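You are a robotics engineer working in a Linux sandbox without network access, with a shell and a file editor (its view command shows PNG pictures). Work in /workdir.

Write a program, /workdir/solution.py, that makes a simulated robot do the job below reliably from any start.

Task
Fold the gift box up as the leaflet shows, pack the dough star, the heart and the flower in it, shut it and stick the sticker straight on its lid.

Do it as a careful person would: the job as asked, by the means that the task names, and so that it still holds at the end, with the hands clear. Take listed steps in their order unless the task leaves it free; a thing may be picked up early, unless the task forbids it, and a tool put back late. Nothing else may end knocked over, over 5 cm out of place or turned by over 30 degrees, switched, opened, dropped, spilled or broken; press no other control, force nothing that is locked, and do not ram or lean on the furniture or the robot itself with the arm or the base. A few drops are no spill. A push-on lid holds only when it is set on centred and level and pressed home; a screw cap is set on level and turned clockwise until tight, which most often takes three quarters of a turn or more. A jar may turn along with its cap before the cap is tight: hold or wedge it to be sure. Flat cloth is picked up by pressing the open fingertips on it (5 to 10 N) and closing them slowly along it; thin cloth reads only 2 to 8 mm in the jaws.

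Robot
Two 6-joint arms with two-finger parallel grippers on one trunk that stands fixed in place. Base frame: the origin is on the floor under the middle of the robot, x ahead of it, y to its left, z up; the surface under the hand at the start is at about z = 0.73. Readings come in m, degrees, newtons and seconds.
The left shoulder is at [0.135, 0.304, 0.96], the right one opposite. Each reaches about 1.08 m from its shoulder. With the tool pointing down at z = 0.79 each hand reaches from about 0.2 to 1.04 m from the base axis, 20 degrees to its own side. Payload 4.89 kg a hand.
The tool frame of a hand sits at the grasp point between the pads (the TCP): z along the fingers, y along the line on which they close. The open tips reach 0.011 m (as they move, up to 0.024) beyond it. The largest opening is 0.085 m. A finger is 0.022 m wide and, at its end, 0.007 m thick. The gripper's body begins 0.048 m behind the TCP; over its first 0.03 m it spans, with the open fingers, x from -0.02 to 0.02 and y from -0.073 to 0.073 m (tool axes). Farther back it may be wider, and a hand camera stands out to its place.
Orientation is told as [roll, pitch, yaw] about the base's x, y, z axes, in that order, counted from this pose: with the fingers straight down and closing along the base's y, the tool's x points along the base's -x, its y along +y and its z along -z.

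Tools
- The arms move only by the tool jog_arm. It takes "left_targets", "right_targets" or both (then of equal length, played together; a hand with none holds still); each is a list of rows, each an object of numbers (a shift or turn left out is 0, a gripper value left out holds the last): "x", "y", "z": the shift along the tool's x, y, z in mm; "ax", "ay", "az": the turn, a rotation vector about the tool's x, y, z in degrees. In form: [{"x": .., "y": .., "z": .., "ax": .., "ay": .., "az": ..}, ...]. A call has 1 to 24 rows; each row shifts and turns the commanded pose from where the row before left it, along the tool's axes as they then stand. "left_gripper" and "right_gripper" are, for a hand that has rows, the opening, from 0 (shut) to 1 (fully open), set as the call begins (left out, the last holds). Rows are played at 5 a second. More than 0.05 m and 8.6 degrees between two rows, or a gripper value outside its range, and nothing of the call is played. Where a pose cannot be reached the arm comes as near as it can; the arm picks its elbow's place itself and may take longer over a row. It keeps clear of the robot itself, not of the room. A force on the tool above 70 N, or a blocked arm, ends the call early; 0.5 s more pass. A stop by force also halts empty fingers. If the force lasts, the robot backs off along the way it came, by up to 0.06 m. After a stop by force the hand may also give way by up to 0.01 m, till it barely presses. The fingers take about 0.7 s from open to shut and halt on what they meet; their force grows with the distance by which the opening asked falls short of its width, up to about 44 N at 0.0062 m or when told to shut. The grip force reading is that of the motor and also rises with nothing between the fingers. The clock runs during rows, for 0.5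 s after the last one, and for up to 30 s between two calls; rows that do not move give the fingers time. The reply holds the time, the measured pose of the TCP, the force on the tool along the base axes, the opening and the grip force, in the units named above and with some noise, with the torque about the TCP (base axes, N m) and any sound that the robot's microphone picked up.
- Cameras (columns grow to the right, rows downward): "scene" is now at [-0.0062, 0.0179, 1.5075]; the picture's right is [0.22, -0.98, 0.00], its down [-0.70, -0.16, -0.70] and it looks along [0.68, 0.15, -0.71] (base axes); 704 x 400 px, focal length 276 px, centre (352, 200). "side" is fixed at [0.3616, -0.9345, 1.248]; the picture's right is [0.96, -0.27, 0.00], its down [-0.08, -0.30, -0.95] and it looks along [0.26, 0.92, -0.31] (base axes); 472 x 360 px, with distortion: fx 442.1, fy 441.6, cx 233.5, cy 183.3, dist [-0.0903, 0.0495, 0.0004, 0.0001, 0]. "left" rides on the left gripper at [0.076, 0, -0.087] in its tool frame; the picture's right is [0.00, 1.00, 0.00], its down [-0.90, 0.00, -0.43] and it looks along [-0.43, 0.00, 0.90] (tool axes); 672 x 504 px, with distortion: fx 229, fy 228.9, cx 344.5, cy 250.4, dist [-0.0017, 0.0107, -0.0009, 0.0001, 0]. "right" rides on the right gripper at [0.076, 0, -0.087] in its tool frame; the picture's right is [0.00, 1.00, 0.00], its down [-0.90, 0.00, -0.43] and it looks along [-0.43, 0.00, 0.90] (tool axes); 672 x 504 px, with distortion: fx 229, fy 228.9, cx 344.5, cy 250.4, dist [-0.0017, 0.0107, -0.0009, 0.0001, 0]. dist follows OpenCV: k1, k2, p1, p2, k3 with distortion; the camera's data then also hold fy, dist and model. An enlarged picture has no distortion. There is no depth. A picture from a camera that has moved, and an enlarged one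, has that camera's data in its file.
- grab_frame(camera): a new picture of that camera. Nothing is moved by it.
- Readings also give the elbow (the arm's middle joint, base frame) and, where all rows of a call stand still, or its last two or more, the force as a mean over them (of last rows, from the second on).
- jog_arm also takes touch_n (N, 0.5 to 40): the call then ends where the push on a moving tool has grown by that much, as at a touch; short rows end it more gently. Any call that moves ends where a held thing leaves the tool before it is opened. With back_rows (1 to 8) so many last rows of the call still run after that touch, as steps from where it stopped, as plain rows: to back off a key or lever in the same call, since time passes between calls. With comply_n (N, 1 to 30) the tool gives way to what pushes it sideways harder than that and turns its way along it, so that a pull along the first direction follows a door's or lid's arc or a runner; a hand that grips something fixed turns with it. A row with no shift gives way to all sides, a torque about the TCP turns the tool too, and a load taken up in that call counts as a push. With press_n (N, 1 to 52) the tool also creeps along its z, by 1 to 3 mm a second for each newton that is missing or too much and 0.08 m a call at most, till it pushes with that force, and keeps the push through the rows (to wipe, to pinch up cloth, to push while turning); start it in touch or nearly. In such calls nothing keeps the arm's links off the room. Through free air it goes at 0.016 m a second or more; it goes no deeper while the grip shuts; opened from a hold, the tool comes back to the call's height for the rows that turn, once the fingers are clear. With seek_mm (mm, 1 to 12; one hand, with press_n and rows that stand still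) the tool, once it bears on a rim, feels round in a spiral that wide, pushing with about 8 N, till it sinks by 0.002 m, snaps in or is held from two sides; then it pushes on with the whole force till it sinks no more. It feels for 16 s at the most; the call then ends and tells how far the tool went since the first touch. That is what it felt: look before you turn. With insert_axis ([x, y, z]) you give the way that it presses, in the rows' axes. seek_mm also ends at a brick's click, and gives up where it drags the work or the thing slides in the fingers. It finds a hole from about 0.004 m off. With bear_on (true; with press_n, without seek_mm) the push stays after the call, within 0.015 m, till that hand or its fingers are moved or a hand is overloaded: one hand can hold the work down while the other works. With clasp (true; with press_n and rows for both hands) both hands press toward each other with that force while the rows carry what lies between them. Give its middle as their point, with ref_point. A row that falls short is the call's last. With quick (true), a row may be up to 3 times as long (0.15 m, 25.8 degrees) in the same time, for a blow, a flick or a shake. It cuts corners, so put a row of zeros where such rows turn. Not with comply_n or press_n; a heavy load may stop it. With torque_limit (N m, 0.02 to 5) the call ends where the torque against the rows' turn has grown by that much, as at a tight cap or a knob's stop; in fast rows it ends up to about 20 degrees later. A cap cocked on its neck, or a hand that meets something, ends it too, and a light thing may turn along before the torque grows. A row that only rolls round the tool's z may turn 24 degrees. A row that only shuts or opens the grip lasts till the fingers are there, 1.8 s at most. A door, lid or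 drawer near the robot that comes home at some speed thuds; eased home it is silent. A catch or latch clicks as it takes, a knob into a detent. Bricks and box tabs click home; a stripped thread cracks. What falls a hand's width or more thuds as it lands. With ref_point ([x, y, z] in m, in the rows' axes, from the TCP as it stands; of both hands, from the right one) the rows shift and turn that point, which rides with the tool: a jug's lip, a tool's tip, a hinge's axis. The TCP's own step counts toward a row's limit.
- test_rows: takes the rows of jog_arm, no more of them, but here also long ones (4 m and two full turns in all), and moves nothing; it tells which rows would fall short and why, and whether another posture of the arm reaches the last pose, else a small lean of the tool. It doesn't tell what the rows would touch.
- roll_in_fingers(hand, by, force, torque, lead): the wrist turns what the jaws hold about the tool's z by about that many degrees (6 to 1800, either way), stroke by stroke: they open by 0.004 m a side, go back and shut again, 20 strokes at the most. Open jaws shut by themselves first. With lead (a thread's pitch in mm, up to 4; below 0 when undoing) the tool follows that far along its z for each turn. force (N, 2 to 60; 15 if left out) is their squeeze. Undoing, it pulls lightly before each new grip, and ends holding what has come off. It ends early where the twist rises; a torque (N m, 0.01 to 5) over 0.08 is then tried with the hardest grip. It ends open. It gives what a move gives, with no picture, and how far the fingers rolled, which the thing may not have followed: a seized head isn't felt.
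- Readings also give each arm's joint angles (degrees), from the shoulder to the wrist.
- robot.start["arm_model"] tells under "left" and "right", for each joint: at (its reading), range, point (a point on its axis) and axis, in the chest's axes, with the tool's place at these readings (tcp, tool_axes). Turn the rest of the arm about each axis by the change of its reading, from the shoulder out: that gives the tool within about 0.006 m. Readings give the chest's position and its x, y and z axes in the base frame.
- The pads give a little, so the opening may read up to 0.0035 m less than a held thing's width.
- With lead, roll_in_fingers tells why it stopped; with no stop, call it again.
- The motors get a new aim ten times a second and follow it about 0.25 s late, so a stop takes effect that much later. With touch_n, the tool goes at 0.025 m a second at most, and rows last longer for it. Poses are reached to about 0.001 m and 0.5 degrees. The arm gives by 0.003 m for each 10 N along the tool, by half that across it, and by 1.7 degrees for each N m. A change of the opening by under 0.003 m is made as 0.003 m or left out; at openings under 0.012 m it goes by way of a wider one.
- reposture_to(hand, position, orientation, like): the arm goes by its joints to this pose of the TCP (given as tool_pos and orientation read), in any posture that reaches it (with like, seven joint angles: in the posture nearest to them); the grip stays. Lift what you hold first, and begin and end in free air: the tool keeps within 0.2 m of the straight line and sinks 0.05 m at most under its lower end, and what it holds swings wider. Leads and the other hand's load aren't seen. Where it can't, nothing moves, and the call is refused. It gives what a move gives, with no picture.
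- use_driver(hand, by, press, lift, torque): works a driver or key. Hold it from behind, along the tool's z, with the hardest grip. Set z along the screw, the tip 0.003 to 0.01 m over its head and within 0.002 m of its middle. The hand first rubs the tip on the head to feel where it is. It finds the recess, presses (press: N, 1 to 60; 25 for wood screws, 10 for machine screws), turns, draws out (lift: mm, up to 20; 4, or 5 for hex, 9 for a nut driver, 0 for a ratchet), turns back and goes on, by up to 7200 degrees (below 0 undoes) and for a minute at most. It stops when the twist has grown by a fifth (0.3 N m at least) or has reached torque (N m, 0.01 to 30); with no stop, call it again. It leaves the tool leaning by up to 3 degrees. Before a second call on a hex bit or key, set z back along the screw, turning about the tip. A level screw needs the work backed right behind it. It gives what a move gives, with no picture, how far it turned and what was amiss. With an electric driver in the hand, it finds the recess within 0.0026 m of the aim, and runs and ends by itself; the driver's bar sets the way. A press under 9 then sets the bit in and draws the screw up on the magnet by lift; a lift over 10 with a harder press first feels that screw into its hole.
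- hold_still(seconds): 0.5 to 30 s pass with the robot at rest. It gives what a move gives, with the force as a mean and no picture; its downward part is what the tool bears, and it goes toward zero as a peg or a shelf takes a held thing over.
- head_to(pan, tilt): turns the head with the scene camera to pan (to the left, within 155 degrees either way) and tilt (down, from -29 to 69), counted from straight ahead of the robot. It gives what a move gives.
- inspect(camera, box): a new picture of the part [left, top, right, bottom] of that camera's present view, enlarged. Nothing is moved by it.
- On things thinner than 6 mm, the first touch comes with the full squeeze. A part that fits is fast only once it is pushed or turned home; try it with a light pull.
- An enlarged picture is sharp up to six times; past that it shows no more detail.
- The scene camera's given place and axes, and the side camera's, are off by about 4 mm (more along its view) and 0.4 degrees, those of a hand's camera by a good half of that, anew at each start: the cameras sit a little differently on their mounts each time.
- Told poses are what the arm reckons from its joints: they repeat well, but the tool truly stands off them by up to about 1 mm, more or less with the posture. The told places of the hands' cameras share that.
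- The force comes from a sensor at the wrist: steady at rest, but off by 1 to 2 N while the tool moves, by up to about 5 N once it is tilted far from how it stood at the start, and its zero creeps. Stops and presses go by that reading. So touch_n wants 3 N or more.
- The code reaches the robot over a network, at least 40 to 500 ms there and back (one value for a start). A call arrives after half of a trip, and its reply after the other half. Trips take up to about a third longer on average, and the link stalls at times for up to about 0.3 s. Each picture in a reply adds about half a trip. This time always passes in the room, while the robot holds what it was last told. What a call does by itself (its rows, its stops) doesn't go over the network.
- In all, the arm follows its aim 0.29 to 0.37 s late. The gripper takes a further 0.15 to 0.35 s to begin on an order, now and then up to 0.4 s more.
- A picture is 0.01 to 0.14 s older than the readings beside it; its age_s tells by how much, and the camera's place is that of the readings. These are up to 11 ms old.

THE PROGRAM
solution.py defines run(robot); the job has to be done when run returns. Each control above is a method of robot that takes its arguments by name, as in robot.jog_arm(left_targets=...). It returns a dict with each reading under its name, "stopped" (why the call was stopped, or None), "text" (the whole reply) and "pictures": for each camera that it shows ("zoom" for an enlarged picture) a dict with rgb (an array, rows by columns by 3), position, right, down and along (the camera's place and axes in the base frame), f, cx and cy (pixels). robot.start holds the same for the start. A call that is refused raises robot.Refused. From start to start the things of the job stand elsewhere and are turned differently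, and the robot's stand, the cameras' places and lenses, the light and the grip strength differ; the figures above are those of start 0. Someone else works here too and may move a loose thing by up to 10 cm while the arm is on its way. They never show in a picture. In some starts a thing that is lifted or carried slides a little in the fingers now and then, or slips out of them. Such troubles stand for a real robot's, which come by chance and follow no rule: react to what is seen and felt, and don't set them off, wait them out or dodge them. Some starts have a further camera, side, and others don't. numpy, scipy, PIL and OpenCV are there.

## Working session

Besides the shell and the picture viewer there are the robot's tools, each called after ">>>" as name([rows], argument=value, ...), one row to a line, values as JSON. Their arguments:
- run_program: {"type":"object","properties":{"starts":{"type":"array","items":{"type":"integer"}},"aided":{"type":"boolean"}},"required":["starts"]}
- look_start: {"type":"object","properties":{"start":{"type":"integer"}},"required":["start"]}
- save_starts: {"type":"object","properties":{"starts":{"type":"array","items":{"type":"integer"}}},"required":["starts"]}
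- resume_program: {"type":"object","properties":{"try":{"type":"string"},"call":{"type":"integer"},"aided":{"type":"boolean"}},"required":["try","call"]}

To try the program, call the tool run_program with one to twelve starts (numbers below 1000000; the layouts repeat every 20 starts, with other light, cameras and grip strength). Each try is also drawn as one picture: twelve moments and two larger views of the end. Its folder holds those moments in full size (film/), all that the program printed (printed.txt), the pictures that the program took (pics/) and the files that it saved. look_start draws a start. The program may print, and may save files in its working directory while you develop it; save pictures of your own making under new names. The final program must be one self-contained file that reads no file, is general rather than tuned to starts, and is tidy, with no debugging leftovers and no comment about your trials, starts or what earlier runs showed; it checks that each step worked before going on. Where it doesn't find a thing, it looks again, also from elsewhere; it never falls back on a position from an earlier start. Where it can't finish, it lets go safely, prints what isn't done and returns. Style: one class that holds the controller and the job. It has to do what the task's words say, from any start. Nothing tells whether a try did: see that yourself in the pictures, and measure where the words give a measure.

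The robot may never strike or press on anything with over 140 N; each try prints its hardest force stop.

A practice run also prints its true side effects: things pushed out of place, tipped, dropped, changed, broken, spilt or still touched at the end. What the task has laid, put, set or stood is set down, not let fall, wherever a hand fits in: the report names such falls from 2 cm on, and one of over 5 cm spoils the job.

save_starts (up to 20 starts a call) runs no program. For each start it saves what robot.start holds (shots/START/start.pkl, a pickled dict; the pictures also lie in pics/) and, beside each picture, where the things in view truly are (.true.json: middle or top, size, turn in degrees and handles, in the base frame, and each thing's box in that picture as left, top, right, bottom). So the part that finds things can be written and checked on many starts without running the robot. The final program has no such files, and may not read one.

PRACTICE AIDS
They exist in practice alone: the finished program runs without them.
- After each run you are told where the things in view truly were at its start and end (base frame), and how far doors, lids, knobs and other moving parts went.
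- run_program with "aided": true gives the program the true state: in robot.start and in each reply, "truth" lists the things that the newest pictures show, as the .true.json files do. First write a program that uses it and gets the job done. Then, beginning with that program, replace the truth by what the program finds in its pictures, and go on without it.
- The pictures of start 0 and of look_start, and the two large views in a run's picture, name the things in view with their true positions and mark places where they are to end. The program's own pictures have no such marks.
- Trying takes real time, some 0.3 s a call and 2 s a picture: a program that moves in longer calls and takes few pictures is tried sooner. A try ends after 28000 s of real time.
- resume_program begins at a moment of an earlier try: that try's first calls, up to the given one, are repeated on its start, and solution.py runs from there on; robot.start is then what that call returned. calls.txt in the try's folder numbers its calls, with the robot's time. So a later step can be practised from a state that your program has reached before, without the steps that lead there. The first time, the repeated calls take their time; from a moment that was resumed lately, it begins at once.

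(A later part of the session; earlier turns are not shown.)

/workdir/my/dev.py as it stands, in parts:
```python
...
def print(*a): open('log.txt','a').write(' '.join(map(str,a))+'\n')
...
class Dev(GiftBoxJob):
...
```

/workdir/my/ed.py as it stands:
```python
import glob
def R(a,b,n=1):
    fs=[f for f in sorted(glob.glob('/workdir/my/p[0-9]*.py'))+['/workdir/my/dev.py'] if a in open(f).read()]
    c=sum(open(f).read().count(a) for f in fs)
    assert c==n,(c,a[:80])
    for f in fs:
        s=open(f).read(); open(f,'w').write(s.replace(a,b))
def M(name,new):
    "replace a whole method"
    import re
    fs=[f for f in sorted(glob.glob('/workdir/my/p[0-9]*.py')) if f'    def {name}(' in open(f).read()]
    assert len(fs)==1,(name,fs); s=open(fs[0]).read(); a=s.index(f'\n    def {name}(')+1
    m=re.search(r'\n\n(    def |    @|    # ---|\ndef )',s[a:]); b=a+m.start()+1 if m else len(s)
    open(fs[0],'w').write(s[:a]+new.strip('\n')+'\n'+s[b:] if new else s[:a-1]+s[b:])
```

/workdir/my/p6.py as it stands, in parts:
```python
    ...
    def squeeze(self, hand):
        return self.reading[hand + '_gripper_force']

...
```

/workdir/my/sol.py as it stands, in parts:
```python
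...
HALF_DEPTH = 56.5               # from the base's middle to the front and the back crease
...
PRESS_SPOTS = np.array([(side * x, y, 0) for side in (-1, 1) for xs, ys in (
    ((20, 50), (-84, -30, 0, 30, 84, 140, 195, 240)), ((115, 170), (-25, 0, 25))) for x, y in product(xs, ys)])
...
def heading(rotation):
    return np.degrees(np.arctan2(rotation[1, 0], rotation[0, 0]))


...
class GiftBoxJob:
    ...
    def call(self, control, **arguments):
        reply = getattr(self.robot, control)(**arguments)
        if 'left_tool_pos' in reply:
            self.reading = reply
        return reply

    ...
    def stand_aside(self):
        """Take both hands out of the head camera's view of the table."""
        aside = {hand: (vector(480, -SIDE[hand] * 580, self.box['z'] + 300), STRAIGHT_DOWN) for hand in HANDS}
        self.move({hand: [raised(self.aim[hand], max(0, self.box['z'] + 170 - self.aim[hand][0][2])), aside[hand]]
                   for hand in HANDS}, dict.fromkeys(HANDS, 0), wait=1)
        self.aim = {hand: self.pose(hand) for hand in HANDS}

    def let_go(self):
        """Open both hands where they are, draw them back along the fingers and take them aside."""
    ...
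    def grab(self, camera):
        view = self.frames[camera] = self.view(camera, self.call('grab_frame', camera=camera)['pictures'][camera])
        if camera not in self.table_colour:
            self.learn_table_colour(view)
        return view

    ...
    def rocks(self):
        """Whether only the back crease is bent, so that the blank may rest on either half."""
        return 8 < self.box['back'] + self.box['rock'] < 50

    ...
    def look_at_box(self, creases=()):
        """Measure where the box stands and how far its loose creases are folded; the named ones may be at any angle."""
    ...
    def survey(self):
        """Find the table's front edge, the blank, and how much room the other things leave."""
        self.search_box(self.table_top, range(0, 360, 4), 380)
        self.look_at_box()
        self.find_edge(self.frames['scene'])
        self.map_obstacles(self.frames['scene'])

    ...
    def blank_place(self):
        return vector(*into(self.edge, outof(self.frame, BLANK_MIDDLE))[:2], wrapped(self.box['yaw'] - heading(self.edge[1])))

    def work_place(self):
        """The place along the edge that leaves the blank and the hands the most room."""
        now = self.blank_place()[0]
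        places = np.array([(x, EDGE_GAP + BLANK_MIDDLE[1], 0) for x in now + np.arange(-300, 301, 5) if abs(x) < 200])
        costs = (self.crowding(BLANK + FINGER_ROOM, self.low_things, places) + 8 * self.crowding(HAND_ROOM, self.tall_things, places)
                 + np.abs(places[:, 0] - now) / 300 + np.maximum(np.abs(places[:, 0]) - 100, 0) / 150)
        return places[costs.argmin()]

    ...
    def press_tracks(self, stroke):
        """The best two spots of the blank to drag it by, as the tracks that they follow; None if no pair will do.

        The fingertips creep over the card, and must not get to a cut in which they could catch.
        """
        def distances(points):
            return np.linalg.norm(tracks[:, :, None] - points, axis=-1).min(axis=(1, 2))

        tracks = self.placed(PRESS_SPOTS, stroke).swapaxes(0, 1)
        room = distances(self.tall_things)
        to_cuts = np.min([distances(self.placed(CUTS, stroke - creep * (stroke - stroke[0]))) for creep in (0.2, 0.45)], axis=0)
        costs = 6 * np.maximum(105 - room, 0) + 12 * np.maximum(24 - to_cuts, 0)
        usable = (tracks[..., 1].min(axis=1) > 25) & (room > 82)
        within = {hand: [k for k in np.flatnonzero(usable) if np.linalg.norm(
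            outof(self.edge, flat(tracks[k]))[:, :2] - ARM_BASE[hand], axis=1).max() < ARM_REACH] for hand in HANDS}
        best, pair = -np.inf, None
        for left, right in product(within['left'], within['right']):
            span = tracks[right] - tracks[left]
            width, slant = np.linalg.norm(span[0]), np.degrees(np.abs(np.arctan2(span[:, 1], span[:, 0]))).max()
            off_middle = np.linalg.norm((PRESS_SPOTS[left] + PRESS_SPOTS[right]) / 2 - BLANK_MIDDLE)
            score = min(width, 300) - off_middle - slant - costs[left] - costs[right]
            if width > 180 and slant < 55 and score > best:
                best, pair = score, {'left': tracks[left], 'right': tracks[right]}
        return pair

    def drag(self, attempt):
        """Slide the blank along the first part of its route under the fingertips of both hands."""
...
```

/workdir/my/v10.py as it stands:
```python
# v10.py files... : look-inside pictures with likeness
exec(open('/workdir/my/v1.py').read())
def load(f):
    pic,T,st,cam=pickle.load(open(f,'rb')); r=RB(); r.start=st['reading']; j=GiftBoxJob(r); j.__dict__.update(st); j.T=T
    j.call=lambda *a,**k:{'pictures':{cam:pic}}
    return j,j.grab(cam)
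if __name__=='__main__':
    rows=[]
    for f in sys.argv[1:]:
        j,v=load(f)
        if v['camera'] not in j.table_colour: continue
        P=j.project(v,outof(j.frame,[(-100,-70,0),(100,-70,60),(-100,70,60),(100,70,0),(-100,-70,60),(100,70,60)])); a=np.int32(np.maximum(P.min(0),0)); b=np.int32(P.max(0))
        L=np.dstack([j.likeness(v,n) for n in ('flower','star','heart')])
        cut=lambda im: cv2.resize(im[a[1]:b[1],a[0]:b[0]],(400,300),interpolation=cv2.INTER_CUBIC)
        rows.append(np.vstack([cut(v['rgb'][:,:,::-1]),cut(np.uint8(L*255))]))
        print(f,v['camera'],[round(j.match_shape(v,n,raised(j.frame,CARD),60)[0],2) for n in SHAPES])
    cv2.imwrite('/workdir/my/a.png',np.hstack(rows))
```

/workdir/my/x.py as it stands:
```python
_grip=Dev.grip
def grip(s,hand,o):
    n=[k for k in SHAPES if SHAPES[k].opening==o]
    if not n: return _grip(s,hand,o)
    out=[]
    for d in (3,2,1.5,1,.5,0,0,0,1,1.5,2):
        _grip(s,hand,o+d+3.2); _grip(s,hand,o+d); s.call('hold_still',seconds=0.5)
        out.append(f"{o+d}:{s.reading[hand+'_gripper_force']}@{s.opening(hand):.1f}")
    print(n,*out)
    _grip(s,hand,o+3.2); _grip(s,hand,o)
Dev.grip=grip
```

>>> resume_program(try="067_start28", call=164, aided=true)

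```text
start 28: the program ran to its end; ended at 770 s after 180 calls; force stops 0; side effects: none; picture: runs/068_start28/film.png
truly, at the start (base frame, m): gift box middle [0.66, 0.138, 0.731], turned -84.0 degrees; dough star middle [0.779, 0.422, 0.739], turned 88.0 degrees; gift box inside top [0.664, 0.138, 0.733], turned -84.0 degrees; heart middle [0.886, 0.406, 0.739], turned 38.0 degrees; flower middle [0.688, 0.409, 0.739], turned -17.0 degrees; sticker middle [0.718, -0.195, 0.805], turned -127.0 degrees; leg piece middle [0.629, 0.549, 0.735], turned 25.0 degrees; dough bead middle [0.63, 0.65, 0.748], turned 90.0 degrees; dough bead middle [0.71, 0.535, 0.748], turned 90.0 degrees; gift box right front ear middle [0.589, 0.02, 0.731], turned to -0.0 degrees (shut 90.0, open 0.0); gift box right inner wall middle [0.678, -0.039, 0.731], turned to 0.0 degrees (shut 90.0, open 0.0); gift box right wall top middle [0.675, -0.009, 0.731], turned to 0.0 degrees (shut 90.0, open 0.0); gift box right outer wall middle [0.672, 0.022, 0.731], turned to -0.0 degrees (shut 90.0, open 0.0); gift box left inner wall middle [0.643, 0.314, 0.731], turned to 0.0 degrees (shut 90.0, open 0.0); dough bead middle [0.62, 0.74, 0.748], turned 90.0 degrees; sticker feeder middle [0.766, -0.232, 0.767], turned -127.0 degrees
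truly, at the end (base frame, m): gift box middle [0.593, 0.097, 0.731], turned -88.0 degrees; dough star middle [0.62, 0.151, 0.742], turned 92.0 degrees; gift box inside top [0.597, 0.098, 0.733], turned -88.0 degrees; heart middle [0.577, 0.103, 0.742], turned 91.0 degrees; flower middle [0.619, 0.08, 0.742], turned 2.0 degrees; sticker middle [0.718, -0.195, 0.805], turned -127.0 degrees; gift box left lid wing middle [0.629, 0.176, 0.843], turned to 91.0 degrees (shut 90.0, open 0.0); gift box left wall top middle [0.59, 0.183, 0.787], turned to 85.5 degrees (shut 90.0, open 0.0); gift box left outer wall middle [0.59, 0.186, 0.759], turned to 89.5 degrees (shut 90.0, open 0.0); gift box left front ear middle [0.558, 0.181, 0.758], turned to 89.5 degrees (shut 90.0, open 0.0); gift box left inner wall middle [0.59, 0.179, 0.76], turned to 93.7 degrees (shut 90.0, open 0.0); gift box left back ear middle [0.622, 0.184, 0.758], turned to 89.5 degrees (shut 90.0, open 0.0); gift box tuck flap middle [0.633, 0.099, 0.908], turned to 60.9 degrees (shut 90.0, open 0.0); leg piece middle [0.629, 0.549, 0.735], turned 25.0 degrees; gift box lid middle [0.652, 0.1, 0.841], turned to -1.1 degrees (shut 90.0, open 0.0); dough bead middle [0.71, 0.535, 0.748], turned 90.0 degrees
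truly, parts that move: gift box right front ear turns from 90 (shut) to 0 (open) degrees: -0 at the start, -14.2 to 162 on the way, 89.5 at the end; gift box right inner wall turns from 90 (shut) to 0 (open) degrees: 0 at the start, 0 to 107.8 on the way, 96.3 at the end; gift box right wall top turns from 90 (shut) to 0 (open) degrees: 0 at the start, 0 to 99.1 on the way, 82.9 at the end; gift box right outer wall turns from 90 (shut) to 0 (open) degrees: -0 at the start, -0.2 to 90.5 on the way, 89.5 at the end; gift box left inner wall turns from 90 (shut) to 0 (open) degrees: 0 at the start, 0 to 110.7 on the way, 93.7 at the end; gift box left wall top turns from 90 (shut) to 0 (open) degrees: 0 at the start, -0.2 to 98.4 on the way, 85.5 at the end; gift box right back ear turns from 90 (shut) to 0 (open) degrees: 0 at the start, -28.6 to 164 on the way, 89.5 at the end; gift box left outer wall turns from 90 (shut) to 0 (open) degrees: -0 at the start, -0 to 90.5 on the way, 89.5 at the end
```

```bash
cd /workdir; my/l | grep -v "look q\|  left \|scene" | cut -c1-260
```

```text
== 068_start28
[16] pack the star #164 t=445 
  grip (0, np.float64(23.65), array([-14,  19]))
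   #204 pick_up:1119 L(-318.4,193.8,8.3) F(-0.2,-0.6,-0.7) o60.7 stopped in row 5 (left hand): the held thing left the tool; the commanded pose is now the measured one 
['star'] 52:0.9@52.5 51:0.9@51.5 50.5:1.4@50.8 50:1.6@50.5 49.5:2.3@50.2 49:1.6@49.2 49:2.1@49.2 49:1.7@49.5 50:1.4@50.2 50.5:1.6@49.5 51:1.6@49.5
  force 2.0 o49.2
  force 1.7 o49.2
[17] pack the heart #228 t=563 err(-1.5,-1.2,-0.1)
  grip (180, np.float64(10.0), array([ -6, -23]))
['heart'] 50:0.0@50.5 49:0.1@50.5 48.5:2.2@48.5 48:1.8@48.8 47.5:3.0@48.5 47:2.7@48.5 47:3.2@47.9 47:4.1@47.9 48:2.4@48.5 48.5:1.7@48.8 49:1.2@49.2
  force 3.6 o47.9
  force 3.4 o47.9
[18] pack the flower #286 t=668 err(1.7,-1.2,-0.6)
  grip (300, np.float64(24.0), array([20, 22]))
['flower'] 47.5:0.0@47.5 46.5:1.6@46.9 46.0:2.2@46.5 45.5:2.6@45.9 45.0:3.0@45.9 44.5:3.3@45.5 44.5:4.1@45.5 44.5:3.9@45.5 45.5:2.6@45.9 46.0:2.1@46.5 46.5:1.1@46.9
  force 3.1 o45.5
  force 3.2 o45.5
end #344 t=770 err(1.8,-1.2,-0.6)
```

```bash
cd /workdir; : > my/x.py
python3 - <<'E'
import sys; sys.path.insert(0,'my')
from ed import *
R('''        for tighter in (0, 1.5, 3):
            self.grip(hand, shape.opening - tighter)
            self.call('hold_still', seconds=1)
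            if self.squeeze(hand) > 0.9:
                return grasp
            self.grip(hand, shape.opening + 12)
''','''        for tighter in (0, 1.2, 2.4):
            for gap in (6.6, 3.3, 0):       # in short steps, since fingers that come fast dent the dough
                self.grip(hand, shape.opening - tighter + gap)
            self.call('hold_still', seconds=1)
            if self.squeeze(hand) > 0.7:
                return grasp
''')
E
grep -n "for gap" -B3 -A6 my/p6.py; my/mk
```

```text
101-        grasp = self.grasp(self.grip_place(name, pose, turn), lean)
102-        self.go(hand, raised(grasp, 28), grasp, step=15, wait=1)
103-        for tighter in (0, 1.2, 2.4):
104:            for gap in (6.6, 3.3, 0):       # in short steps, since fingers that come fast dent the dough
105-                self.grip(hand, shape.opening - tighter + gap)
106-            self.call('hold_still', seconds=1)
107-            if self.squeeze(hand) > 0.7:
108-                return grasp
109-        raise RuntimeError(f'the fingers do not feel the {name}')
110-
```

```bash
cd /workdir; cat > my/x.py <<'E'
_views=Dev.views
def views(s):
    g=_views(s); skip=s.index in(16,20) or (s.index==0 and s.calls<2)
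    if skip: next(g); print('  skipping scene')
    for v in g:
        print('  view',v['camera']); yield v
Dev.views=views
_ff=Dev.fold_front
def ff(s,attempt):
    if not attempt:
        s.survey(); wp=s.work_place(); s.work_place=lambda: wp+(-20,70,12); s.drag(0); del s.work_place; s.stand_aside(); s.look_at_box(); print('  displaced',s.blank_place())
    _ff(s,attempt)
Dev.fold_front=ff
_fs=Dev.find_shape
def fs(s,n):
    p=_fs(s,n)
    if n=='heart' and not getattr(s,'fooled',0): s.fooled=1; return p[0]+(30,-20,0),p[1]
    return p
Dev.find_shape=fs
E
my/mk x
```

```text
(no output)
```

>>> run_program(starts=[31,33], aided=true)

```text
start 31: the program ran to its end; ended at 266 s after 139 calls; force stops 4, the hardest at 70 N; side effects: none; picture: runs/069_start31/film.png
truly, at the start (base frame, m): gift box middle [0.529, 0.006, 0.731], turned -147.0 degrees; dough star middle [0.695, 0.384, 0.739], turned -159.0 degrees; gift box inside top [0.531, 0.003, 0.733], turned -147.0 degrees; heart middle [0.437, 0.209, 0.739], turned -143.0 degrees; flower middle [0.577, 0.302, 0.739], turned 152.0 degrees; sticker middle [0.535, -0.294, 0.805], turned -125.0 degrees; gift box right lid wing middle [0.538, -0.187, 0.731], turned to 0.0 degrees (shut 90.0, open 0.0); gift box right back ear middle [0.482, -0.123, 0.731], turned to 0.0 degrees (shut 90.0, open 0.0); gift box lid middle [0.619, -0.134, 0.731], turned to -0.0 degrees (shut 90.0, open 0.0); gift box back wall middle [0.575, -0.065, 0.731], turned to -0.0 degrees (shut 90.0, open 0.0); sticker feeder middle [0.585, -0.328, 0.767], turned -125.0 degrees; gift box tuck flap middle [0.662, -0.2, 0.731], turned to -0.0 degrees (shut 90.0, open 0.0); gift box right outer wall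 middle [0.431, -0.057, 0.731], turned to -0.0 degrees (shut 90.0, open 0.0); gift box right wall top middle [0.406, -0.074, 0.731], turned to 0.0 degrees (shut 90.0, open 0.0); gift box right inner wall middle [0.38, -0.09, 0.731], turned to 0.0 degrees (shut 90.0, open 0.0); gift box left lid wing middle [0.701, -0.082, 0.731], turned to 0.0 degrees (shut 90.0, open 0.0)
truly, at the end (base frame, m): gift box middle [0.513, -0.003, 0.732], turned -77.0 degrees; dough star middle [0.695, 0.384, 0.739], turned -159.0 degrees; gift box inside top [0.517, -0.002, 0.733], turned -77.0 degrees; heart middle [0.438, 0.218, 0.739], turned -145.0 degrees; flower middle [0.577, 0.302, 0.739], turned 152.0 degrees; sticker middle [0.535, -0.294, 0.805], turned -125.0 degrees; dough bead middle [0.48, 0.6, 0.748], turned 90.0 degrees; yellow two-by-three brick middle [0.479, -0.547, 0.742], turned 90.0 degrees; white two-by-two brick middle [0.543, -0.541, 0.742], turned 90.0 degrees; dough bead middle [0.47, 0.69, 0.748], turned 90.0 degrees; black round brick middle [0.468, -0.489, 0.742], turned 90.0 degrees; leg piece middle [0.479, 0.499, 0.735], turned 25.0 degrees; dough bead middle [0.56, 0.485, 0.748], turned 90.0 degrees; yellow two-by-four brick middle [0.543, -0.465, 0.742], turned -92.0 degrees; red two-by-three brick middle [0.604, -0.516, 0.742], turned 90.0 degrees; black round brick middle [0.467, -0.437, 0.742], turned -92.0 degrees
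truly, parts that move: gift box right lid wing turns from 90 (shut) to 0 (open) degrees: 0 at the start, 0 to 0.4 on the way, 0.4 at the end; gift box right back ear turns from 90 (shut) to 0 (open) degrees: 0 at the start, 0 to 0.6 on the way, 0.6 at the end; gift box lid turns from 90 (shut) to 0 (open) degrees: -0 at the start, -2.5 to 0.3 on the way, -0.7 at the end; gift box back wall turns from 90 (shut) to 0 (open) degrees: -0 at the start, -0.1 to 21.4 on the way, 9.4 at the end; gift box tuck flap turns from 90 (shut) to 0 (open) degrees: -0 at the start, -0 to 1.2 on the way, 0.5 at the end; gift box right outer wall turns from 90 (shut) to 0 (open) degrees: -0 at the start, -0 to 1 on the way, 0.1 at the end; gift box right wall top turns from 90 (shut) to 0 (open) degrees: 0 at the start, -0.2 to 1.2 on the way, 0.8 at the end; gift box right inner wall turns from 90 (shut) to 0 (open) degrees: 0 at the start, 0 to 0.3 on the way, 0.2 at the end

start 33: the program ran to its end; ended at 629 s after 294 calls; force stops 11, the hardest at 70 N; side effects: none; picture: runs/069_start33/film.png
truly, at the start (base frame, m): gift box middle [0.565, -0.099, 0.731], turned -106.0 degrees; dough star middle [0.662, 0.181, 0.739], turned -171.0 degrees; gift box inside top [0.569, -0.1, 0.733], turned -106.0 degrees; heart middle [0.55, 0.272, 0.739], turned -91.0 degrees; flower middle [0.553, 0.192, 0.739], turned -111.0 degrees; sticker middle [0.635, -0.337, 0.805], turned -91.0 degrees; gift box right inner wall middle [0.516, -0.269, 0.731], turned to 0.0 degrees (shut 90.0, open 0.0); sticker feeder middle [0.695, -0.339, 0.767], turned -91.0 degrees; gift box right wall top middle [0.524, -0.24, 0.731], turned to 0.0 degrees (shut 90.0,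 open 0.0); gift box right back ear middle [0.614, -0.227, 0.731], turned to 0.0 degrees (shut 90.0, open 0.0); gift box right outer wall middle [0.533, -0.21, 0.731], turned to -0.0 degrees (shut 90.0, open 0.0); gift box right lid wing middle [0.699, -0.239, 0.731], turned to 0.0 degrees (shut 90.0, open 0.0); gift box right front ear middle [0.455, -0.181, 0.731], turned to -0.0 degrees (shut 90.0, open 0.0); dough bead middle [0.61, 0.385, 0.748], turned 90.0 degrees; gift box back wall middle [0.646, -0.122, 0.731], turned to -0.0 degrees (shut 90.0, open 0.0); gift box lid middle [0.725, -0.145, 0.731], turned to -0.0 degrees (shut 90.0, open 0.0)
truly, at the end (base frame, m): gift box middle [0.579, -0.08, 0.737], turned -78.0 degrees; dough star middle [0.662, 0.181, 0.739], turned -171.0 degrees; gift box inside top [0.583, -0.08, 0.738], turned -78.0 degrees; heart middle [0.55, 0.272, 0.739], turned -91.0 degrees; flower middle [0.553, 0.192, 0.739], turned -111.0 degrees; sticker middle [0.635, -0.337, 0.805], turned -91.0 degrees; dough bead middle [0.52, 0.59, 0.748], turned 90.0 degrees; black round brick middle [0.518, -0.589, 0.742], turned 90.0 degrees; black round brick middle [0.517, -0.537, 0.742], turned -92.0 degrees; dough bead middle [0.53, 0.5, 0.748], turned 90.0 degrees; yellow two-by-three brick middle [0.529, -0.647, 0.742], turned 90.0 degrees; yellow two-by-four brick middle [0.593, -0.565, 0.742], turned -92.0 degrees; white two-by-two brick middle [0.593, -0.641, 0.742], turned 90.0 degrees; leg piece middle [0.529, 0.692, 0.735], turned -20.0 degrees; red two-by-three brick middle [0.654, -0.616, 0.742], turned 90.0 degrees; yellow two-by-two brick middle [0.655, -0.546, 0.742], turned 94.0 degrees
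truly, parts that move: gift box right inner wall turns from 90 (shut) to 0 (open) degrees: 0 at the start, 0 to 0.3 on the way, 0 at the end; gift box right wall top turns from 90 (shut) to 0 (open) degrees: 0 at the start, -0.2 to 1.4 on the way, 1.3 at the end; gift box right back ear turns from 90 (shut) to 0 (open) degrees: 0 at the start, 0 to 1.4 on the way, 0.8 at the end; gift box right outer wall turns from 90 (shut) to 0 (open) degrees: -0 at the start, -0.1 to 1.1 on the way, -0.1 at the end; gift box right lid wing turns from 90 (shut) to 0 (open) degrees: 0 at the start, 0 to 0.2 on the way, 0.2 at the end; gift box right front ear turns from 90 (shut) to 0 (open) degrees: -0 at the start, -0 to 0.5 on the way, 0.4 at the end; gift box back wall turns from 90 (shut) to 0 (open) degrees: -0 at the start, -0 to 20.4 on the way, -0 at the end; gift box lid turns from 90 (shut) to 0 (open) degrees: -0 at the start, -2.4 to 0.3 on the way, -0 at the end
```

```bash
cd /workdir; my/s; grep -h "force " runs/069*/log.txt | tr '\n' ' '
```

```text
== 069_start31
[0] skipping scene
[0] view left
[0] view scene
[0] view scene
[0] view scene
[0] view scene
[3] view scene
[3] #61 drag:728 L(-167.9,19.1,2.8) F(1.3,-2.7,5.1) o0.0 R(8.4,234.3,2.8) F(0.1,-0.5,5.6) o0.0 stopped in row 20 (left hand): the force on the tool passed its limit at 70 N (
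[3] Letting go to look again: a hand was stopped (stopped in row 20 (left hand): the force on the tool passed its limit at 70 N (the readings are from after the stop); the co
[3] look q0.63 mv(5.1,29.4,11.0) err(0.2,1.0,-0.3) front 11/1 | back=7
[3] view scene
[3] look q0.77 mv(0.2,2.9,-0.9) err(0.4,0.0,-0.1)  |
[3] #74 drag:728 L(-53.1,112.9,3.0) F(1.7,-1.9,3.0) o0.0 R(112.5,-23.7,3.5) F(-1.7,1.2,5.1) o7.6 stopped in row 19 (right hand): the force on the tool passed its limit at 70 
[3] Letting go to look again: a hand was stopped (stopped in row 19 (right hand): the force on the tool passed its limit at 70 N (the readings are from after the stop); the c
[3] view scene
[3] look q0.77 mv(-0.5,2.8,-1.3) err(0.2,0.4,0.3)  |
[3] view scene
[3] view scene
[3] view scene
[3] Letting go to look again: the box is not to be seen.
[3] look q0.51 mv(-2.3,-6.1,-0.5) err(0.7,2.5,-0.5) front 17/1 | back=-0
[3] view scene
[3] look q0.53 mv(-1.2,4.7,-0.5) err(0.7,2.6,-0.5)  |
[3] view scene
[3] look q0.55 mv(-0.3,1.7,-0.5) err(0.3,-1.7,-0.5)  |
[3] view scene
[3] look q0.59 mv(3.5,-0.4,0.5) err(0.4,-0.5,-0.5)  |
[3] #125 fold_front:818 R(23.6,-131.2,4.2) F(4.3,-2.1,5.4) o4.3 stopped in row 3 (right hand): the force on the tool passed its limit at 70 N (the readings are from after the
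[3] Letting go to look again: a hand was stopped (stopped in row 3 (right hand): the force on the tool passed its limit at 70 N (the readings are from after the stop); the co
[3] look q0.63 mv(-0.3,-1.2,0.4) err(0.3,-1.2,0.1) front -3/0 | back=9
[3] view scene
[3] look q0.67 mv(3.2,-1.4,0.9) err(0.3,-1.4,0.1)  |
[3] #135 fold_front:818 R(20.4,-133.7,4.4) F(2.2,-3.7,8.0) o10.4 stopped in row 3 (right hand): the force on the tool passed its limit at 70 N (the readings are from after th
[3] Letting go to look again: a hand was stopped (stopped in row 3 (right hand): the force on the tool passed its limit at 70 N (the readings are from after the stop); the co
[3] look q0.63 mv(-0.8,0.0,0.1) err(0.1,-1.2,-0.0) front -3/1 |
[3] FAILED 4 attempts did not do it
[3] end #139 t=266 err(0.1,-1.2,-0.0)
== 069_start33
[0] skipping scene
[0] view left
[0] view scene
[0] view scene
[3] view scene
[3] #47 drag:728 L(-199.9,0.2,3.3) F(-0.5,-3.4,3.4) o0.0 R(-19.7,213.6,3.4) F(0.5,2.0,3.3) o0.0 stopped in row 15 (left hand): the force on the tool passed its limit at 70 N 
[3] Letting go to look again: a hand was stopped (stopped in row 15 (left hand): the force on the tool passed its limit at 70 N (the readings are from after the stop); the co
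[3] look q0.53 mv(-19.9,16.8,11.3) err(-0.2,1.4,-0.6) front 19/1 | back=7
[3] view scene
[3] look q0.77 mv(-3.5,3.6,-1.1) err(1.0,-1.0,0.1)  |
[3] #60 drag:728 L(-95.8,154.5,3.5) F(1.5,0.4,3.2) o0.0 R(5.4,-10.4,3.6) F(-3.8,1.9,4.5) o0.0 stopped in row 16 (right hand): the force on the tool passed its limit at 70 N (
[3] Letting go to look again: a hand was stopped (stopped in row 16 (right hand): the force on the tool passed its limit at 70 N (the readings are from after the stop); the c
[3] view scene
[3] look q0.80 mv(-1.1,1.1,-1.6) err(1.4,-0.1,0.6)  |
[3] view scene
[3] view scene
[3] view scene
[3] Letting go to look again: the box is not to be seen.
[3] look q0.54 mv(-0.3,-2.0,-0.5) err(0.1,1.0,-0.5) front 18/1 | back=0
[3] view scene
[3] look q0.56 mv(0.5,2.8,-0.4) err(0.3,1.1,-0.6)  |
[3] #98 drag:728 L(-102.3,128.1,3.2) F(-0.6,-1.7,3.6) o0.0 R(-0.1,-67.4,3.3) F(-0.2,2.5,1.9) o0.0 stopped in row 22 (right hand): the force on the tool passed its limit at 70
[3] Letting go to look again: a hand was stopped (stopped in row 22 (right hand): the force on the tool passed its limit at 70 N (the readings are from after the stop); the c
[3] view scene
[3] look q0.84 mv(-2.3,2.4,-1.7) err(0.8,-0.0,-0.3)  | back=6
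[3] view scene
[3] look q0.84 mv(-3.5,2.2,-1.4) err(0.8,-0.6,0.4)  | back=0
[3] #115 drag:728 L(-131.1,95.6,3.5) F(1.7,1.3,5.8) o0.0 R(-28.4,-98.7,3.7) F(-0.1,-1.7,6.6) o0.0 stopped in row 17 (right hand): the force on the tool passed its limit at 70
[3] Letting go to look again: a hand was stopped (stopped in row 17 (right hand): the force on the tool passed its limit at 70 N (the readings are from after the stop); the c
[3] view scene
[3] look q0.81 mv(-0.0,2.8,-1.4) err(1.6,-0.1,0.4)  | back=6
[3] view scene
[3] view scene
[3] view scene
[3] Letting go to look again: the box is not to be seen.
[3] look q0.56 mv(-0.5,-3.1,-0.7) err(1.1,0.9,-0.3) front 17/1 | back=0
[3] view scene
[3] look q0.56 mv(0.5,1.7,-0.7) err(1.1,1.1,-0.3)  |
[3] view scene
[3] look q0.84 mv(-2.3,1.5,-1.5) err(0.4,-1.1,-0.5)  |
[3] view scene
[3] look q0.82 mv(-3.7,-2.5,-1.5) err(0.9,-1.0,-0.5)  |
[3] #168 drag:728 L(-67.8,153.2,3.0) F(-2.1,-0.1,4.2) o0.0 R(37.8,-38.1,3.5) F(-0.3,1.0,2.6) o0.0 stopped in row 22 (right hand): the force on the tool passed its limit at 70
[3] Letting go to look again: a hand was stopped (stopped in row 22 (right hand): the force on the tool passed its limit at 70 N (the readings are from after the stop); the c
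[3] view scene
[3] look q0.80 mv(-2.8,-1.5,-1.0) err(1.2,-1.2,-0.0)  | back=6
[3] view scene
[3] look q0.85 mv(3.7,-1.5,1.7) err(1.1,-0.2,0.3)  | back=0
[3] #185 drag:728 L(-103.6,95.3,3.7) F(0.4,-0.1,3.8) o0.0 R(2.1,-98.1,3.4) F(0.6,-1.1,5.2) o0.0 stopped in row 17 (right hand): the force on the tool passed its limit at 70 N
[3] Letting go to look again: a hand was stopped (stopped in row 17 (right hand): the force on the tool passed its limit at 70 N (the readings are from after the stop); the c
[3] view scene
[3] look q0.82 mv(3.8,-0.2,1.8) err(1.1,-0.6,0.2)  | back=6
[3] view scene
[3] look q0.85 mv(-3.3,2.4,-1.3) err(0.6,-0.8,0.3)  | back=0
[3] #202 drag:728 L(-123.3,104.7,3.6) F(0.9,0.4,2.0) o0.0 R(-18.8,-88.1,3.3) F(-1.9,0.4,3.0) o0.0 stopped in row 18 (right hand): the force on the tool passed its limit at 70
[3] Letting go to look again: a hand was stopped (stopped in row 18 (right hand): the force on the tool passed its limit at 70 N (the readings are from after the stop); the c
[3] view scene
[3] look q0.82 mv(1.3,1.6,-0.7) err(1.0,-0.1,-0.3)  | back=6
[3] view scene
[3] look q0.85 mv(-2.0,1.9,-1.1) err(0.3,-0.5,0.1)  | back=0
[3] #219 drag:728 L(-86.6,133.6,3.6) F(1.7,0.5,3.6) o0.0 R(17.2,-59.7,4.2) F(-1.6,-0.2,4.1) o9.9 stopped in row 20 (right hand): the force on the tool passed its limit at 70 
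[3] Letting go to look again: a hand was stopped (stopped in row 20 (right hand): the force on the tool passed its limit at 70 N (the readings are from after the stop); the c
[3] view scene
[3] look q0.80 mv(2.9,0.4,1.9) err(1.0,-1.0,0.1)  |
[3] #229 drag:728 L(-78.0,157.1,3.7) F(0.8,0.8,3.1) o0.0 R(26.6,-5.8,4.6) F(-2.5,-0.1,3.0) o9.9 stopped in row 17 (right hand): the force on the tool passed its limit at 70 N
[3] Letting go to look again: a hand was stopped (stopped in row 17 (right hand): the force on the tool passed its limit at 70 N (the readings are from after the stop); the c
[3] view scene
[3] look q0.81 mv(4.7,-0.1,1.9) err(1.2,-0.7,0.1)  | back=6
[3] view scene
[3] look q0.85 mv(-3.8,1.2,-1.6) err(0.9,-0.5,-0.4)  | back=0
[3] #246 drag:728 L(-67.7,166.9,3.4) F(1.8,0.7,4.3) o0.0 R(38.2,-24.4,4.3) F(-1.7,-0.2,3.3) o9.9 stopped in row 24 (right hand): the force on the tool passed its limit at 70 
[3] Letting go to look again: a hand was stopped (stopped in row 24 (right hand): the force on the tool passed its limit at 70 N (the readings are from after the stop); the c
[3] view scene
[3] look q0.84 mv(2.9,-2.4,0.2) err(0.8,-0.2,-0.2)  |
[3] view scene
[3] look q0.84 mv(2.4,-2.3,1.9) err(1.3,-0.3,0.1)  |
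[3] #263 drag:728 L(-110.9,91.2,3.7) F(1.1,-0.5,2.0) o0.0 R(-5.5,-101.4,4.6) F(-1.7,2.6,1.4) o9.2 stopped in row 17 (right hand): the force on the tool passed its limit at 70
[3] Letting go to look again: a hand was stopped (stopped in row 17 (right hand): the force on the tool passed its limit at 70 N (the readings are from after the stop); the c
[3] view scene
[3] look q0.81 mv(0.1,3.6,-1.6) err(1.5,-0.9,-0.4)  | back=6
[3] view scene
[3] view scene
[3] view scene
[3] Letting go to look again: the box is not to be seen.
[3] look q0.55 mv(-0.2,-2.1,-0.0) err(0.0,1.1,0.0) front 18/0 | back=-0
[3] FAILED 4 attempts did not do it
[3] end #294 t=629 err(0.0,1.1,0.0)
   #61 drag:728 L(-167.9,19.1,2.8) F(1.3,-2.7,5.1) o0.0 R(8.4,234.3,2.8) F(0.1,-0.5,5.6) o0.0 stopped in row 20 (left hand): the force on the tool passed its limit at 70 N (the readings are from after the stop); the commanded pose is now the me  Letting go to look again: a hand was stopped (stopped in row 20 (left hand): the force on the tool passed its limit at 70 N (the readings are from after the stop); the commanded pose is now the measured one).    #74 drag:728 L(-53.1,112.9,3.0) F(1.7,-1.9,3.0) o0.0 R(112.5,-23.7,3.5) F(-1.7,1.2,5.1) o7.6 stopped in row 19 (right hand): the force on the tool passed its limit at 70 N (the readings are from after the stop); the commanded pose is now the m  Letting go to look again: a hand was stopped (stopped in row 19 (right hand): the force on the tool passed its limit at 70 N (the readings are from after the stop); the commanded pose is now the measured one).    #125 fold_front:818 R(23.6,-131.2,4.2) F(4.3,-2.1,5.4) o4.3 stopped in row 3 (right hand): the force on the tool passed its limit at 70 N (the readings are from after the stop); the commanded pose is now the me  Letting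 go to look again: a hand was stopped (stopped in row 3 (right hand): the force on the tool passed its limit at 70 N (the readings are from after the stop); the commanded pose is now the measured one).    #135 fold_front:818 R(20.4,-133.7,4.4) F(2.2,-3.7,8.0) o10.4 stopped in row 3 (right hand): the force on the tool passed its limit at 70 N (the readings are from after the stop); the commanded pose is now the me  Letting go to look again: a hand was stopped (stopped in row 3 (right hand): the force on the tool passed its limit at 70 N (the readings are from after the stop); the commanded pose is now the measured one).    #47 drag:728 L(-199.9,0.2,3.3) F(-0.5,-3.4,3.4) o0.0 R(-19.7,213.6,3.4) F(0.5,2.0,3.3) o0.0 stopped in row 15 (left hand): the force on the tool passed its limit at 70 N (the readings are from after the stop); the commanded pose is now the me  Letting go to look again: a hand was stopped (stopped in row 15 (left hand): the force on the tool passed its limit at 70 N (the readings are from after the stop); the commanded pose is now the measured one).    #60 drag:728 L(-95.8,154.5,3.5) F(1.5,0.4,3.2) o0.0 R(5.4,-10.4,3.6) F(-3.8,1.9,4.5) o0.0 stopped in row 16 (right hand): the force on the tool passed its limit at 70 N (the readings are from after the stop); the commanded pose is now the m  Letting go to look again: a hand was stopped (stopped in row 16 (right hand): the force on the tool passed its limit at 70 N (the readings are from after the stop); the commanded pose is now the measured one).    #98 drag:728 L(-102.3,128.1,3.2) F(-0.6,-1.7,3.6) o0.0 R(-0.1,-67.4,3.3) F(-0.2,2.5,1.9) o0.0 stopped in row 22 (right hand): the force on the tool passed its limit at 70 N (the readings are from after the stop); the commanded pose is now the m  Letting go to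 look again: a hand was stopped (stopped in row 22 (right hand): the force on the tool passed its limit at 70 N (the readings are from after the stop); the commanded pose is now the measured one).    #115 drag:728 L(-131.1,95.6,3.5) F(1.7,1.3,5.8) o0.0 R(-28.4,-98.7,3.7) F(-0.1,-1.7,6.6) o0.0 stopped in row 17 (right hand): the force on the tool passed its limit at 70 N (the readings are from after the stop); the commanded pose is now the m  Letting go to look again: a hand was stopped (stopped in row 17 (right hand): the force on the tool passed its limit at 70 N (the readings are from after the stop); the commanded pose is now the measured one).    #168 drag:728 L(-67.8,153.2,3.0) F(-2.1,-0.1,4.2) o0.0 R(37.8,-38.1,3.5) F(-0.3,1.0,2.6) o0.0 stopped in row 22 (right hand): the force on the tool passed its limit at 70 N (the readings are from after the stop); the commanded pose is now the m  Letting go to look again: a hand was stopped (stopped in row 22 (right hand): the force on the tool passed its limit at 70 N (the readings are from after the stop); the commanded pose is now the measured one).    #185 drag:728 L(-103.6,95.3,3.7) F(0.4,-0.1,3.8) o0.0 R(2.1,-98.1,3.4) F(0.6,-1.1,5.2) o0.0 stopped in row 17 (right hand): the force on the tool passed its limit at 70 N (the readings are from after the stop); the commanded pose is now the m  Letting go to look again: a hand was stopped (stopped in row 17 (right hand): the force on the tool passed its limit at 70 N (the readings are from after the stop); the commanded pose is now the measured one).    #202 drag:728 L(-123.3,104.7,3.6) F(0.9,0.4,2.0) o0.0 R(-18.8,-88.1,3.3) F(-1.9,0.4,3.0) o0.0 stopped in row 18 (right hand): the force on the tool passed its limit at 70 N (the readings are from after the stop); the commanded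 pose is now the m  Letting go to look again: a hand was stopped (stopped in row 18 (right hand): the force on the tool passed its limit at 70 N (the readings are from after the stop); the commanded pose is now the measured one).    #219 drag:728 L(-86.6,133.6,3.6) F(1.7,0.5,3.6) o0.0 R(17.2,-59.7,4.2) F(-1.6,-0.2,4.1) o9.9 stopped in row 20 (right hand): the force on the tool passed its limit at 70 N (the readings are from after the stop); the commanded pose is now the m  Letting go to look again: a hand was stopped (stopped in row 20 (right hand): the force on the tool passed its limit at 70 N (the readings are from after the stop); the commanded pose is now the measured one).    #229 drag:728 L(-78.0,157.1,3.7) F(0.8,0.8,3.1) o0.0 R(26.6,-5.8,4.6) F(-2.5,-0.1,3.0) o9.9 stopped in row 17 (right hand): the force on the tool passed its limit at 70 N (the readings are from after the stop); the commanded pose is now the m  Letting go to look again: a hand was stopped (stopped in row 17 (right hand): the force on the tool passed its limit at 70 N (the readings are from after the stop); the commanded pose is now the measured one).    #246 drag:728 L(-67.7,166.9,3.4) F(1.8,0.7,4.3) o0.0 R(38.2,-24.4,4.3) F(-1.7,-0.2,3.3) o9.9 stopped in row 24 (right hand): the force on the tool passed its limit at 70 N (the readings are from after the stop); the commanded pose is now the m  Letting go to look again: a hand was stopped (stopped in row 24 (right hand): the force on the tool passed its limit at 70 N (the readings are from after the stop); the commanded pose is now the measured one).    #263 drag:728 L(-110.9,91.2,3.7) F(1.1,-0.5,2.0) o0.0 R(-5.5,-101.4,4.6) F(-1.7,2.6,1.4) o9.2 stopped in row 17 (right hand): the force on the tool passed its limit at 70 N (the readings are from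 after the stop); the commanded pose is now the m  Letting go to look again: a hand was stopped (stopped in row 17 (right hand): the force on the tool passed its limit at 70 N (the readings are from after the stop); the commanded pose is now the measured one). 
```

```bash
cd /workdir
cat > my/v17.py <<'E'
import sys; A=sys.argv[1:]; __name__='x'; exec(open('/workdir/my/v10.py').read())
fs=sorted(glob.glob(f'/workdir/runs/{A[0]}/p*.pkl')); last=None
for f in fs:
    pic,T,st,cam=pickle.load(open(f,'rb'))
    if cam!='scene' or pic['rgb'].shape[1]!=704 or 'gift box' not in T: continue
    e=T['gift box']; ed=st['edge']
    print(f[-17:-4],'#',st['calls'],'true',e['centre'],e['yaw'],'tilt',e.get('tilt'),'back',T.get('gift box back wall',{}).get('now'),'z %.1f'%st['box']['z'],'belief back %.0f rock %.0f front %.0f'%(st['box']['back'],st['box']['rock'],st['box']['front']),'edge',None if ed is None else (np.round(ed[0],0),round(heading(ed[1]),1)))
E
python3 my/v17.py 069_start33 | cut -c1-190 | head -24
```

```text
_brinblantabl # 2 true [0.565, -0.099, 0.731] -106.0 tilt 0 back None z 730.0 belief back 0 rock 0 front 0 edge None
_brinblantabl # 8 true [0.565, -0.099, 0.731] -106.0 tilt 0 back None z 730.0 belief back 0 rock 0 front 0 edge None
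_brinblantabl # 9 true [0.565, -0.099, 0.731] -106.0 tilt 0 back None z 730.0 belief back 0 rock 0 front 0 edge None
_brinblantabl # 15 true [0.497, -0.085, 0.732] -93.0 tilt 0 back -0.0 z 730.0 belief back 0 rock 0 front 0 edge (array([410.,  -0., 730.]), np.float64(-90.2))
_brinblantabl # 16 true [0.497, -0.085, 0.732] -93.0 tilt 0 back -0.0 z 730.0 belief back 0 rock 0 front 0 edge (array([410.,  -0., 730.]), np.float64(-90.2))
_brinblantabl # 22 true [0.491, -0.088, 0.732] -90.0 tilt 0 back -0.0 z 730.0 belief back 0 rock 0 front 0 edge (array([410.,  -0., 730.]), np.float64(-90.2))
_brinblantabl # 23 true [0.491, -0.088, 0.732] -90.0 tilt 0 back -0.0 z 730.0 belief back 0 rock 0 front 0 edge (array([410.,  -0., 730.]), np.float64(-90.2))
_caliheadcame # 33 true [0.491, -0.088, 0.732] -90.0 tilt 0 back -0.0 z 730.0 belief back 0 rock 0 front 0 edge (array([410.,  -0., 730.]), np.float64(-90.2))
_starbackcrea # 40 true [0.496, -0.089, 0.751] -90.0 tilt 20 back 19.9 z 730.0 belief back 20 rock 0 front 0 edge (array([414.,  -0., 730.]), np.float64(-90.0))
p016_fronwall # 42 true [0.496, -0.089, 0.751] -90.0 tilt 20 back 19.9 z 730.0 belief back -1 rock 21 front 0 edge (array([414.,  -0., 730.]), np.float64(-90.0))
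p017_fronwall # 43 true [0.496, -0.089, 0.751] -90.0 tilt 20 back 19.9 z 730.0 belief back 0 rock 20 front 0 edge (array([414.,  -0., 730.]), np.float64(-90.0))
p018_fronwall # 51 true [0.512, -0.067, 0.731] -79.0 tilt 0 back 6.9 z 730.0 belief back -1 rock 21 front 74 edge (array([414.,  -0., 730.]), np.float64(-90.0))
p019_fronwall # 52 true [0.512, -0.067, 0.731] -79.0 tilt 0 back 6.9 z 730.0 belief back -1 rock 21 front 74 edge (array([414.,  -0., 730.]), np.float64(-90.0))
p020_fronwall # 53 true [0.512, -0.067, 0.731] -79.0 tilt 0 back 6.9 z 730.0 belief back 20 rock 0 front 74 edge (array([414.,  -0., 730.]), np.float64(-90.0))
p021_fronwall # 55 true [0.512, -0.067, 0.731] -79.0 tilt 0 back 6.9 z 730.0 belief back 7 rock -1 front 19 edge (array([414.,  -0., 730.]), np.float64(-90.0))
p022_fronwall # 56 true [0.512, -0.067, 0.731] -79.0 tilt 0 back 6.9 z 730.0 belief back 6 rock 0 front 19 edge (array([414.,  -0., 730.]), np.float64(-90.0))
p023_fronwall # 65 true [0.481, -0.035, 0.731] -79.0 tilt 0 back 6.2 z 730.0 belief back 6 rock 0 front 4 edge (array([414.,  -0., 730.]), np.float64(-90.0))
p024_fronwall # 66 true [0.481, -0.035, 0.731] -79.0 tilt 0 back 6.2 z 730.0 belief back 6 rock 0 front 4 edge (array([414.,  -0., 730.]), np.float64(-90.0))
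p025_fronwall # 73 true [0.579, -0.08, 0.737] -79.0 tilt 6 back 0.0 z 730.0 belief back 6 rock 0 front 4 edge (array([414.,  -0., 730.]), np.float64(-90.0))
p026_fronwall # 74 true [0.579, -0.08, 0.737] -79.0 tilt 6 back 0.0 z 730.0 belief back 6 rock 0 front 4 edge (array([414.,  -0., 730.]), np.float64(-90.0))
p027_fronwall # 75 true [0.579, -0.08, 0.737] -79.0 tilt 6 back 0.0 z 730.0 belief back 6 rock 0 front 4 edge (array([414.,  -0., 730.]), np.float64(-90.0))
p028_fronwall # 76 true [0.579, -0.08, 0.737] -79.0 tilt 6 back 0.0 z 730.0 belief back 6 rock 0 front 4 edge (array([414.,  -0., 730.]), np.float64(-90.0))
p029_fronwall # 81 true [0.579, -0.08, 0.737] -79.0 tilt 6 back 0.0 z 730.0 belief back 6 rock 0 front 4 edge (array([414.,  -0., 730.]), np.float64(-90.0))
p030_fronwall # 82 true [0.579, -0.08, 0.737] -79.0 tilt 6 back 0.0 z 730.0 belief back 6 rock 0 front 4 edge (array([414.,  -0., 730.]), np.float64(-90.0))
```

View /workdir/runs/069_start33/film.png

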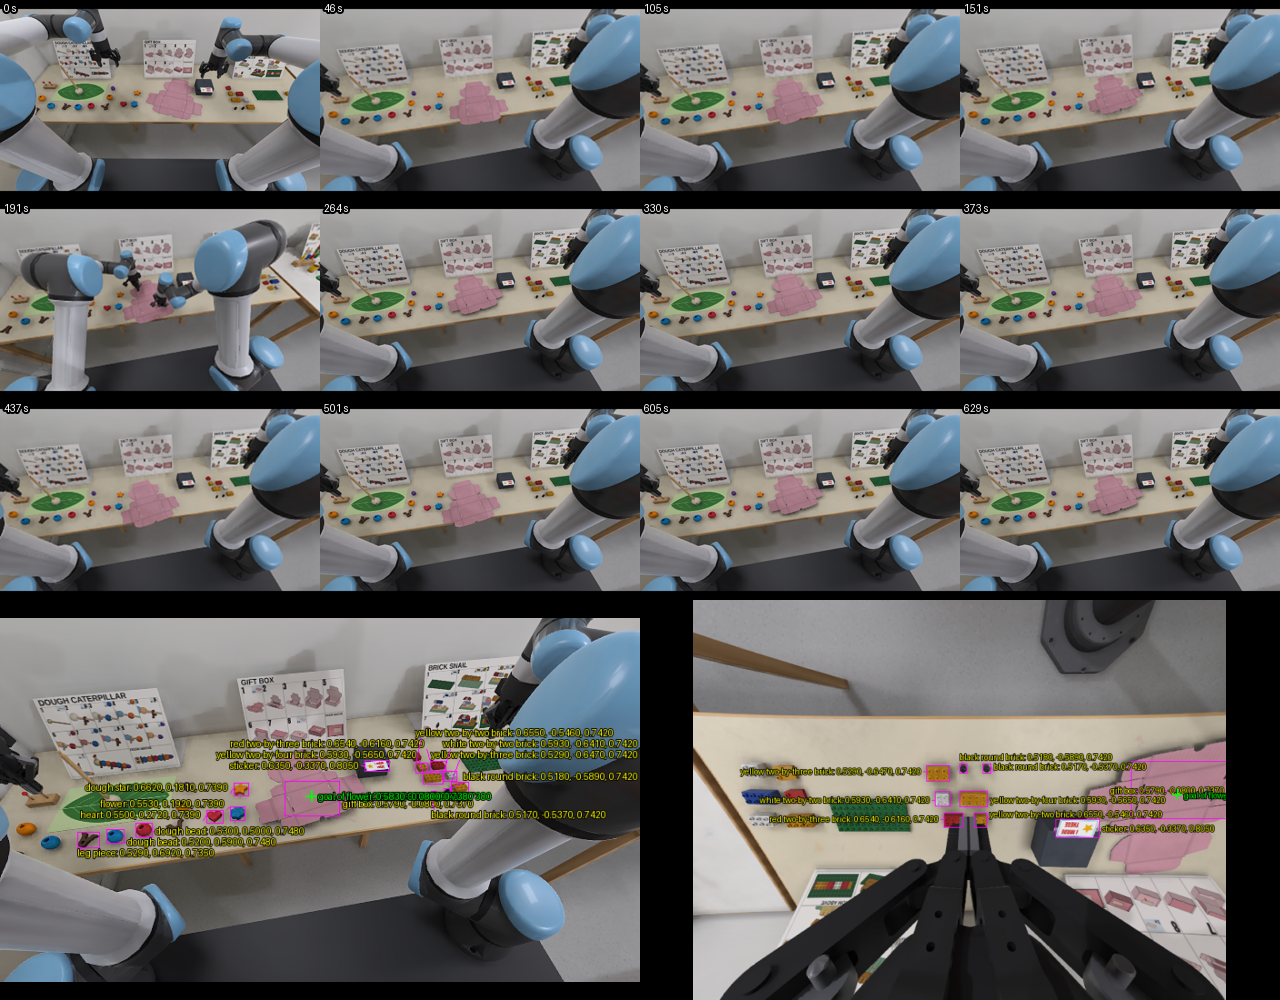

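```bash
cd /workdir; python3 - <<'E'
import sys; sys.path.insert(0,'my')
from ed import *
R('''        The fingertips creep over the card, and must not get to a cut in which they could catch.
''','''        The fingertips creep over the card and must not get to its cuts; nor may they flatten a crease that is bent.
''')
R('''        costs = 6 * np.maximum(105 - room, 0) + 12 * np.maximum(24 - to_cuts, 0)
''','''        costs = (6 * np.maximum(105 - room, 0) + 12 * np.maximum(24 - to_cuts, 0)
                 + 400 * self.rocks() * (PRESS_SPOTS[:, 1] > HALF_DEPTH))
''')
R("return 8 < self.box['back'] + self.box['rock'] < 50","return 3 < self.box['back'] + self.box['rock'] < 50")
s=open('my/x.py').read()
a=s.index("        s.survey(); wp="); b=s.index("    _ff(s,attempt)")
s=s[:a]+'''        s.survey(); p=s.blank_place(); s.route=lambda g:(p+np.linspace(0,1,21)[:,None]*(-15,60,12),False)
        try: s.drag(0)
        except RuntimeError as e: print('  inj',str(e)[:60]); s.let_go()
        del s.route; s.stand_aside(); s.grab('scene'); s.look_at_box(); print('  displaced',s.blank_place())
'''+s[b:]
s=s.replace("print('  view',v['camera']); yield v","v['camera']=='scene' or print('  view',v['camera']); yield v")
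open('my/x.py','w').write(s)
E
my/mk x from=69_33:3
python3 - <<'E'
import pickle,glob,numpy as np
# any thing that moved before the robot went for it?
for d in sorted(glob.glob('/workdir/runs/05[5-9]_*')+glob.glob('/workdir/runs/06[0-7]_*')):
    first={}; seen=set()
    for f in sorted(glob.glob(d+'/p*.pkl')):
        pic,T,st,cam=pickle.load(open(f,'rb'))
        for n,i in (('dough star',16),('heart',17),('flower',18),('sticker feeder',21)):
            if n in T and st['index']<i:
                p=np.array(T[n]['centre']); first.setdefault(n,p)
                if np.linalg.norm(p-first[n])>0.012 and n not in seen: seen.add(n); print(d[-11:],f[-21:-4],n,first[n],p)
E
```

```text
resume 069_start33 call 40
055_start11 p009_brinblantabl heart [0.437 0.209 0.739] [0.44  0.222 0.739]
055_start12 p015_brinblantabl flower [0.598 0.192 0.739] [0.614 0.2   0.739]
055_start12 p023_starbackcrea sticker feeder [ 0.673 -0.356  0.767] [ 0.646 -0.363  0.767]
061_start37 p013_raisbackwall flower [0.787 0.215 0.739] [0.785 0.17  0.739]
```

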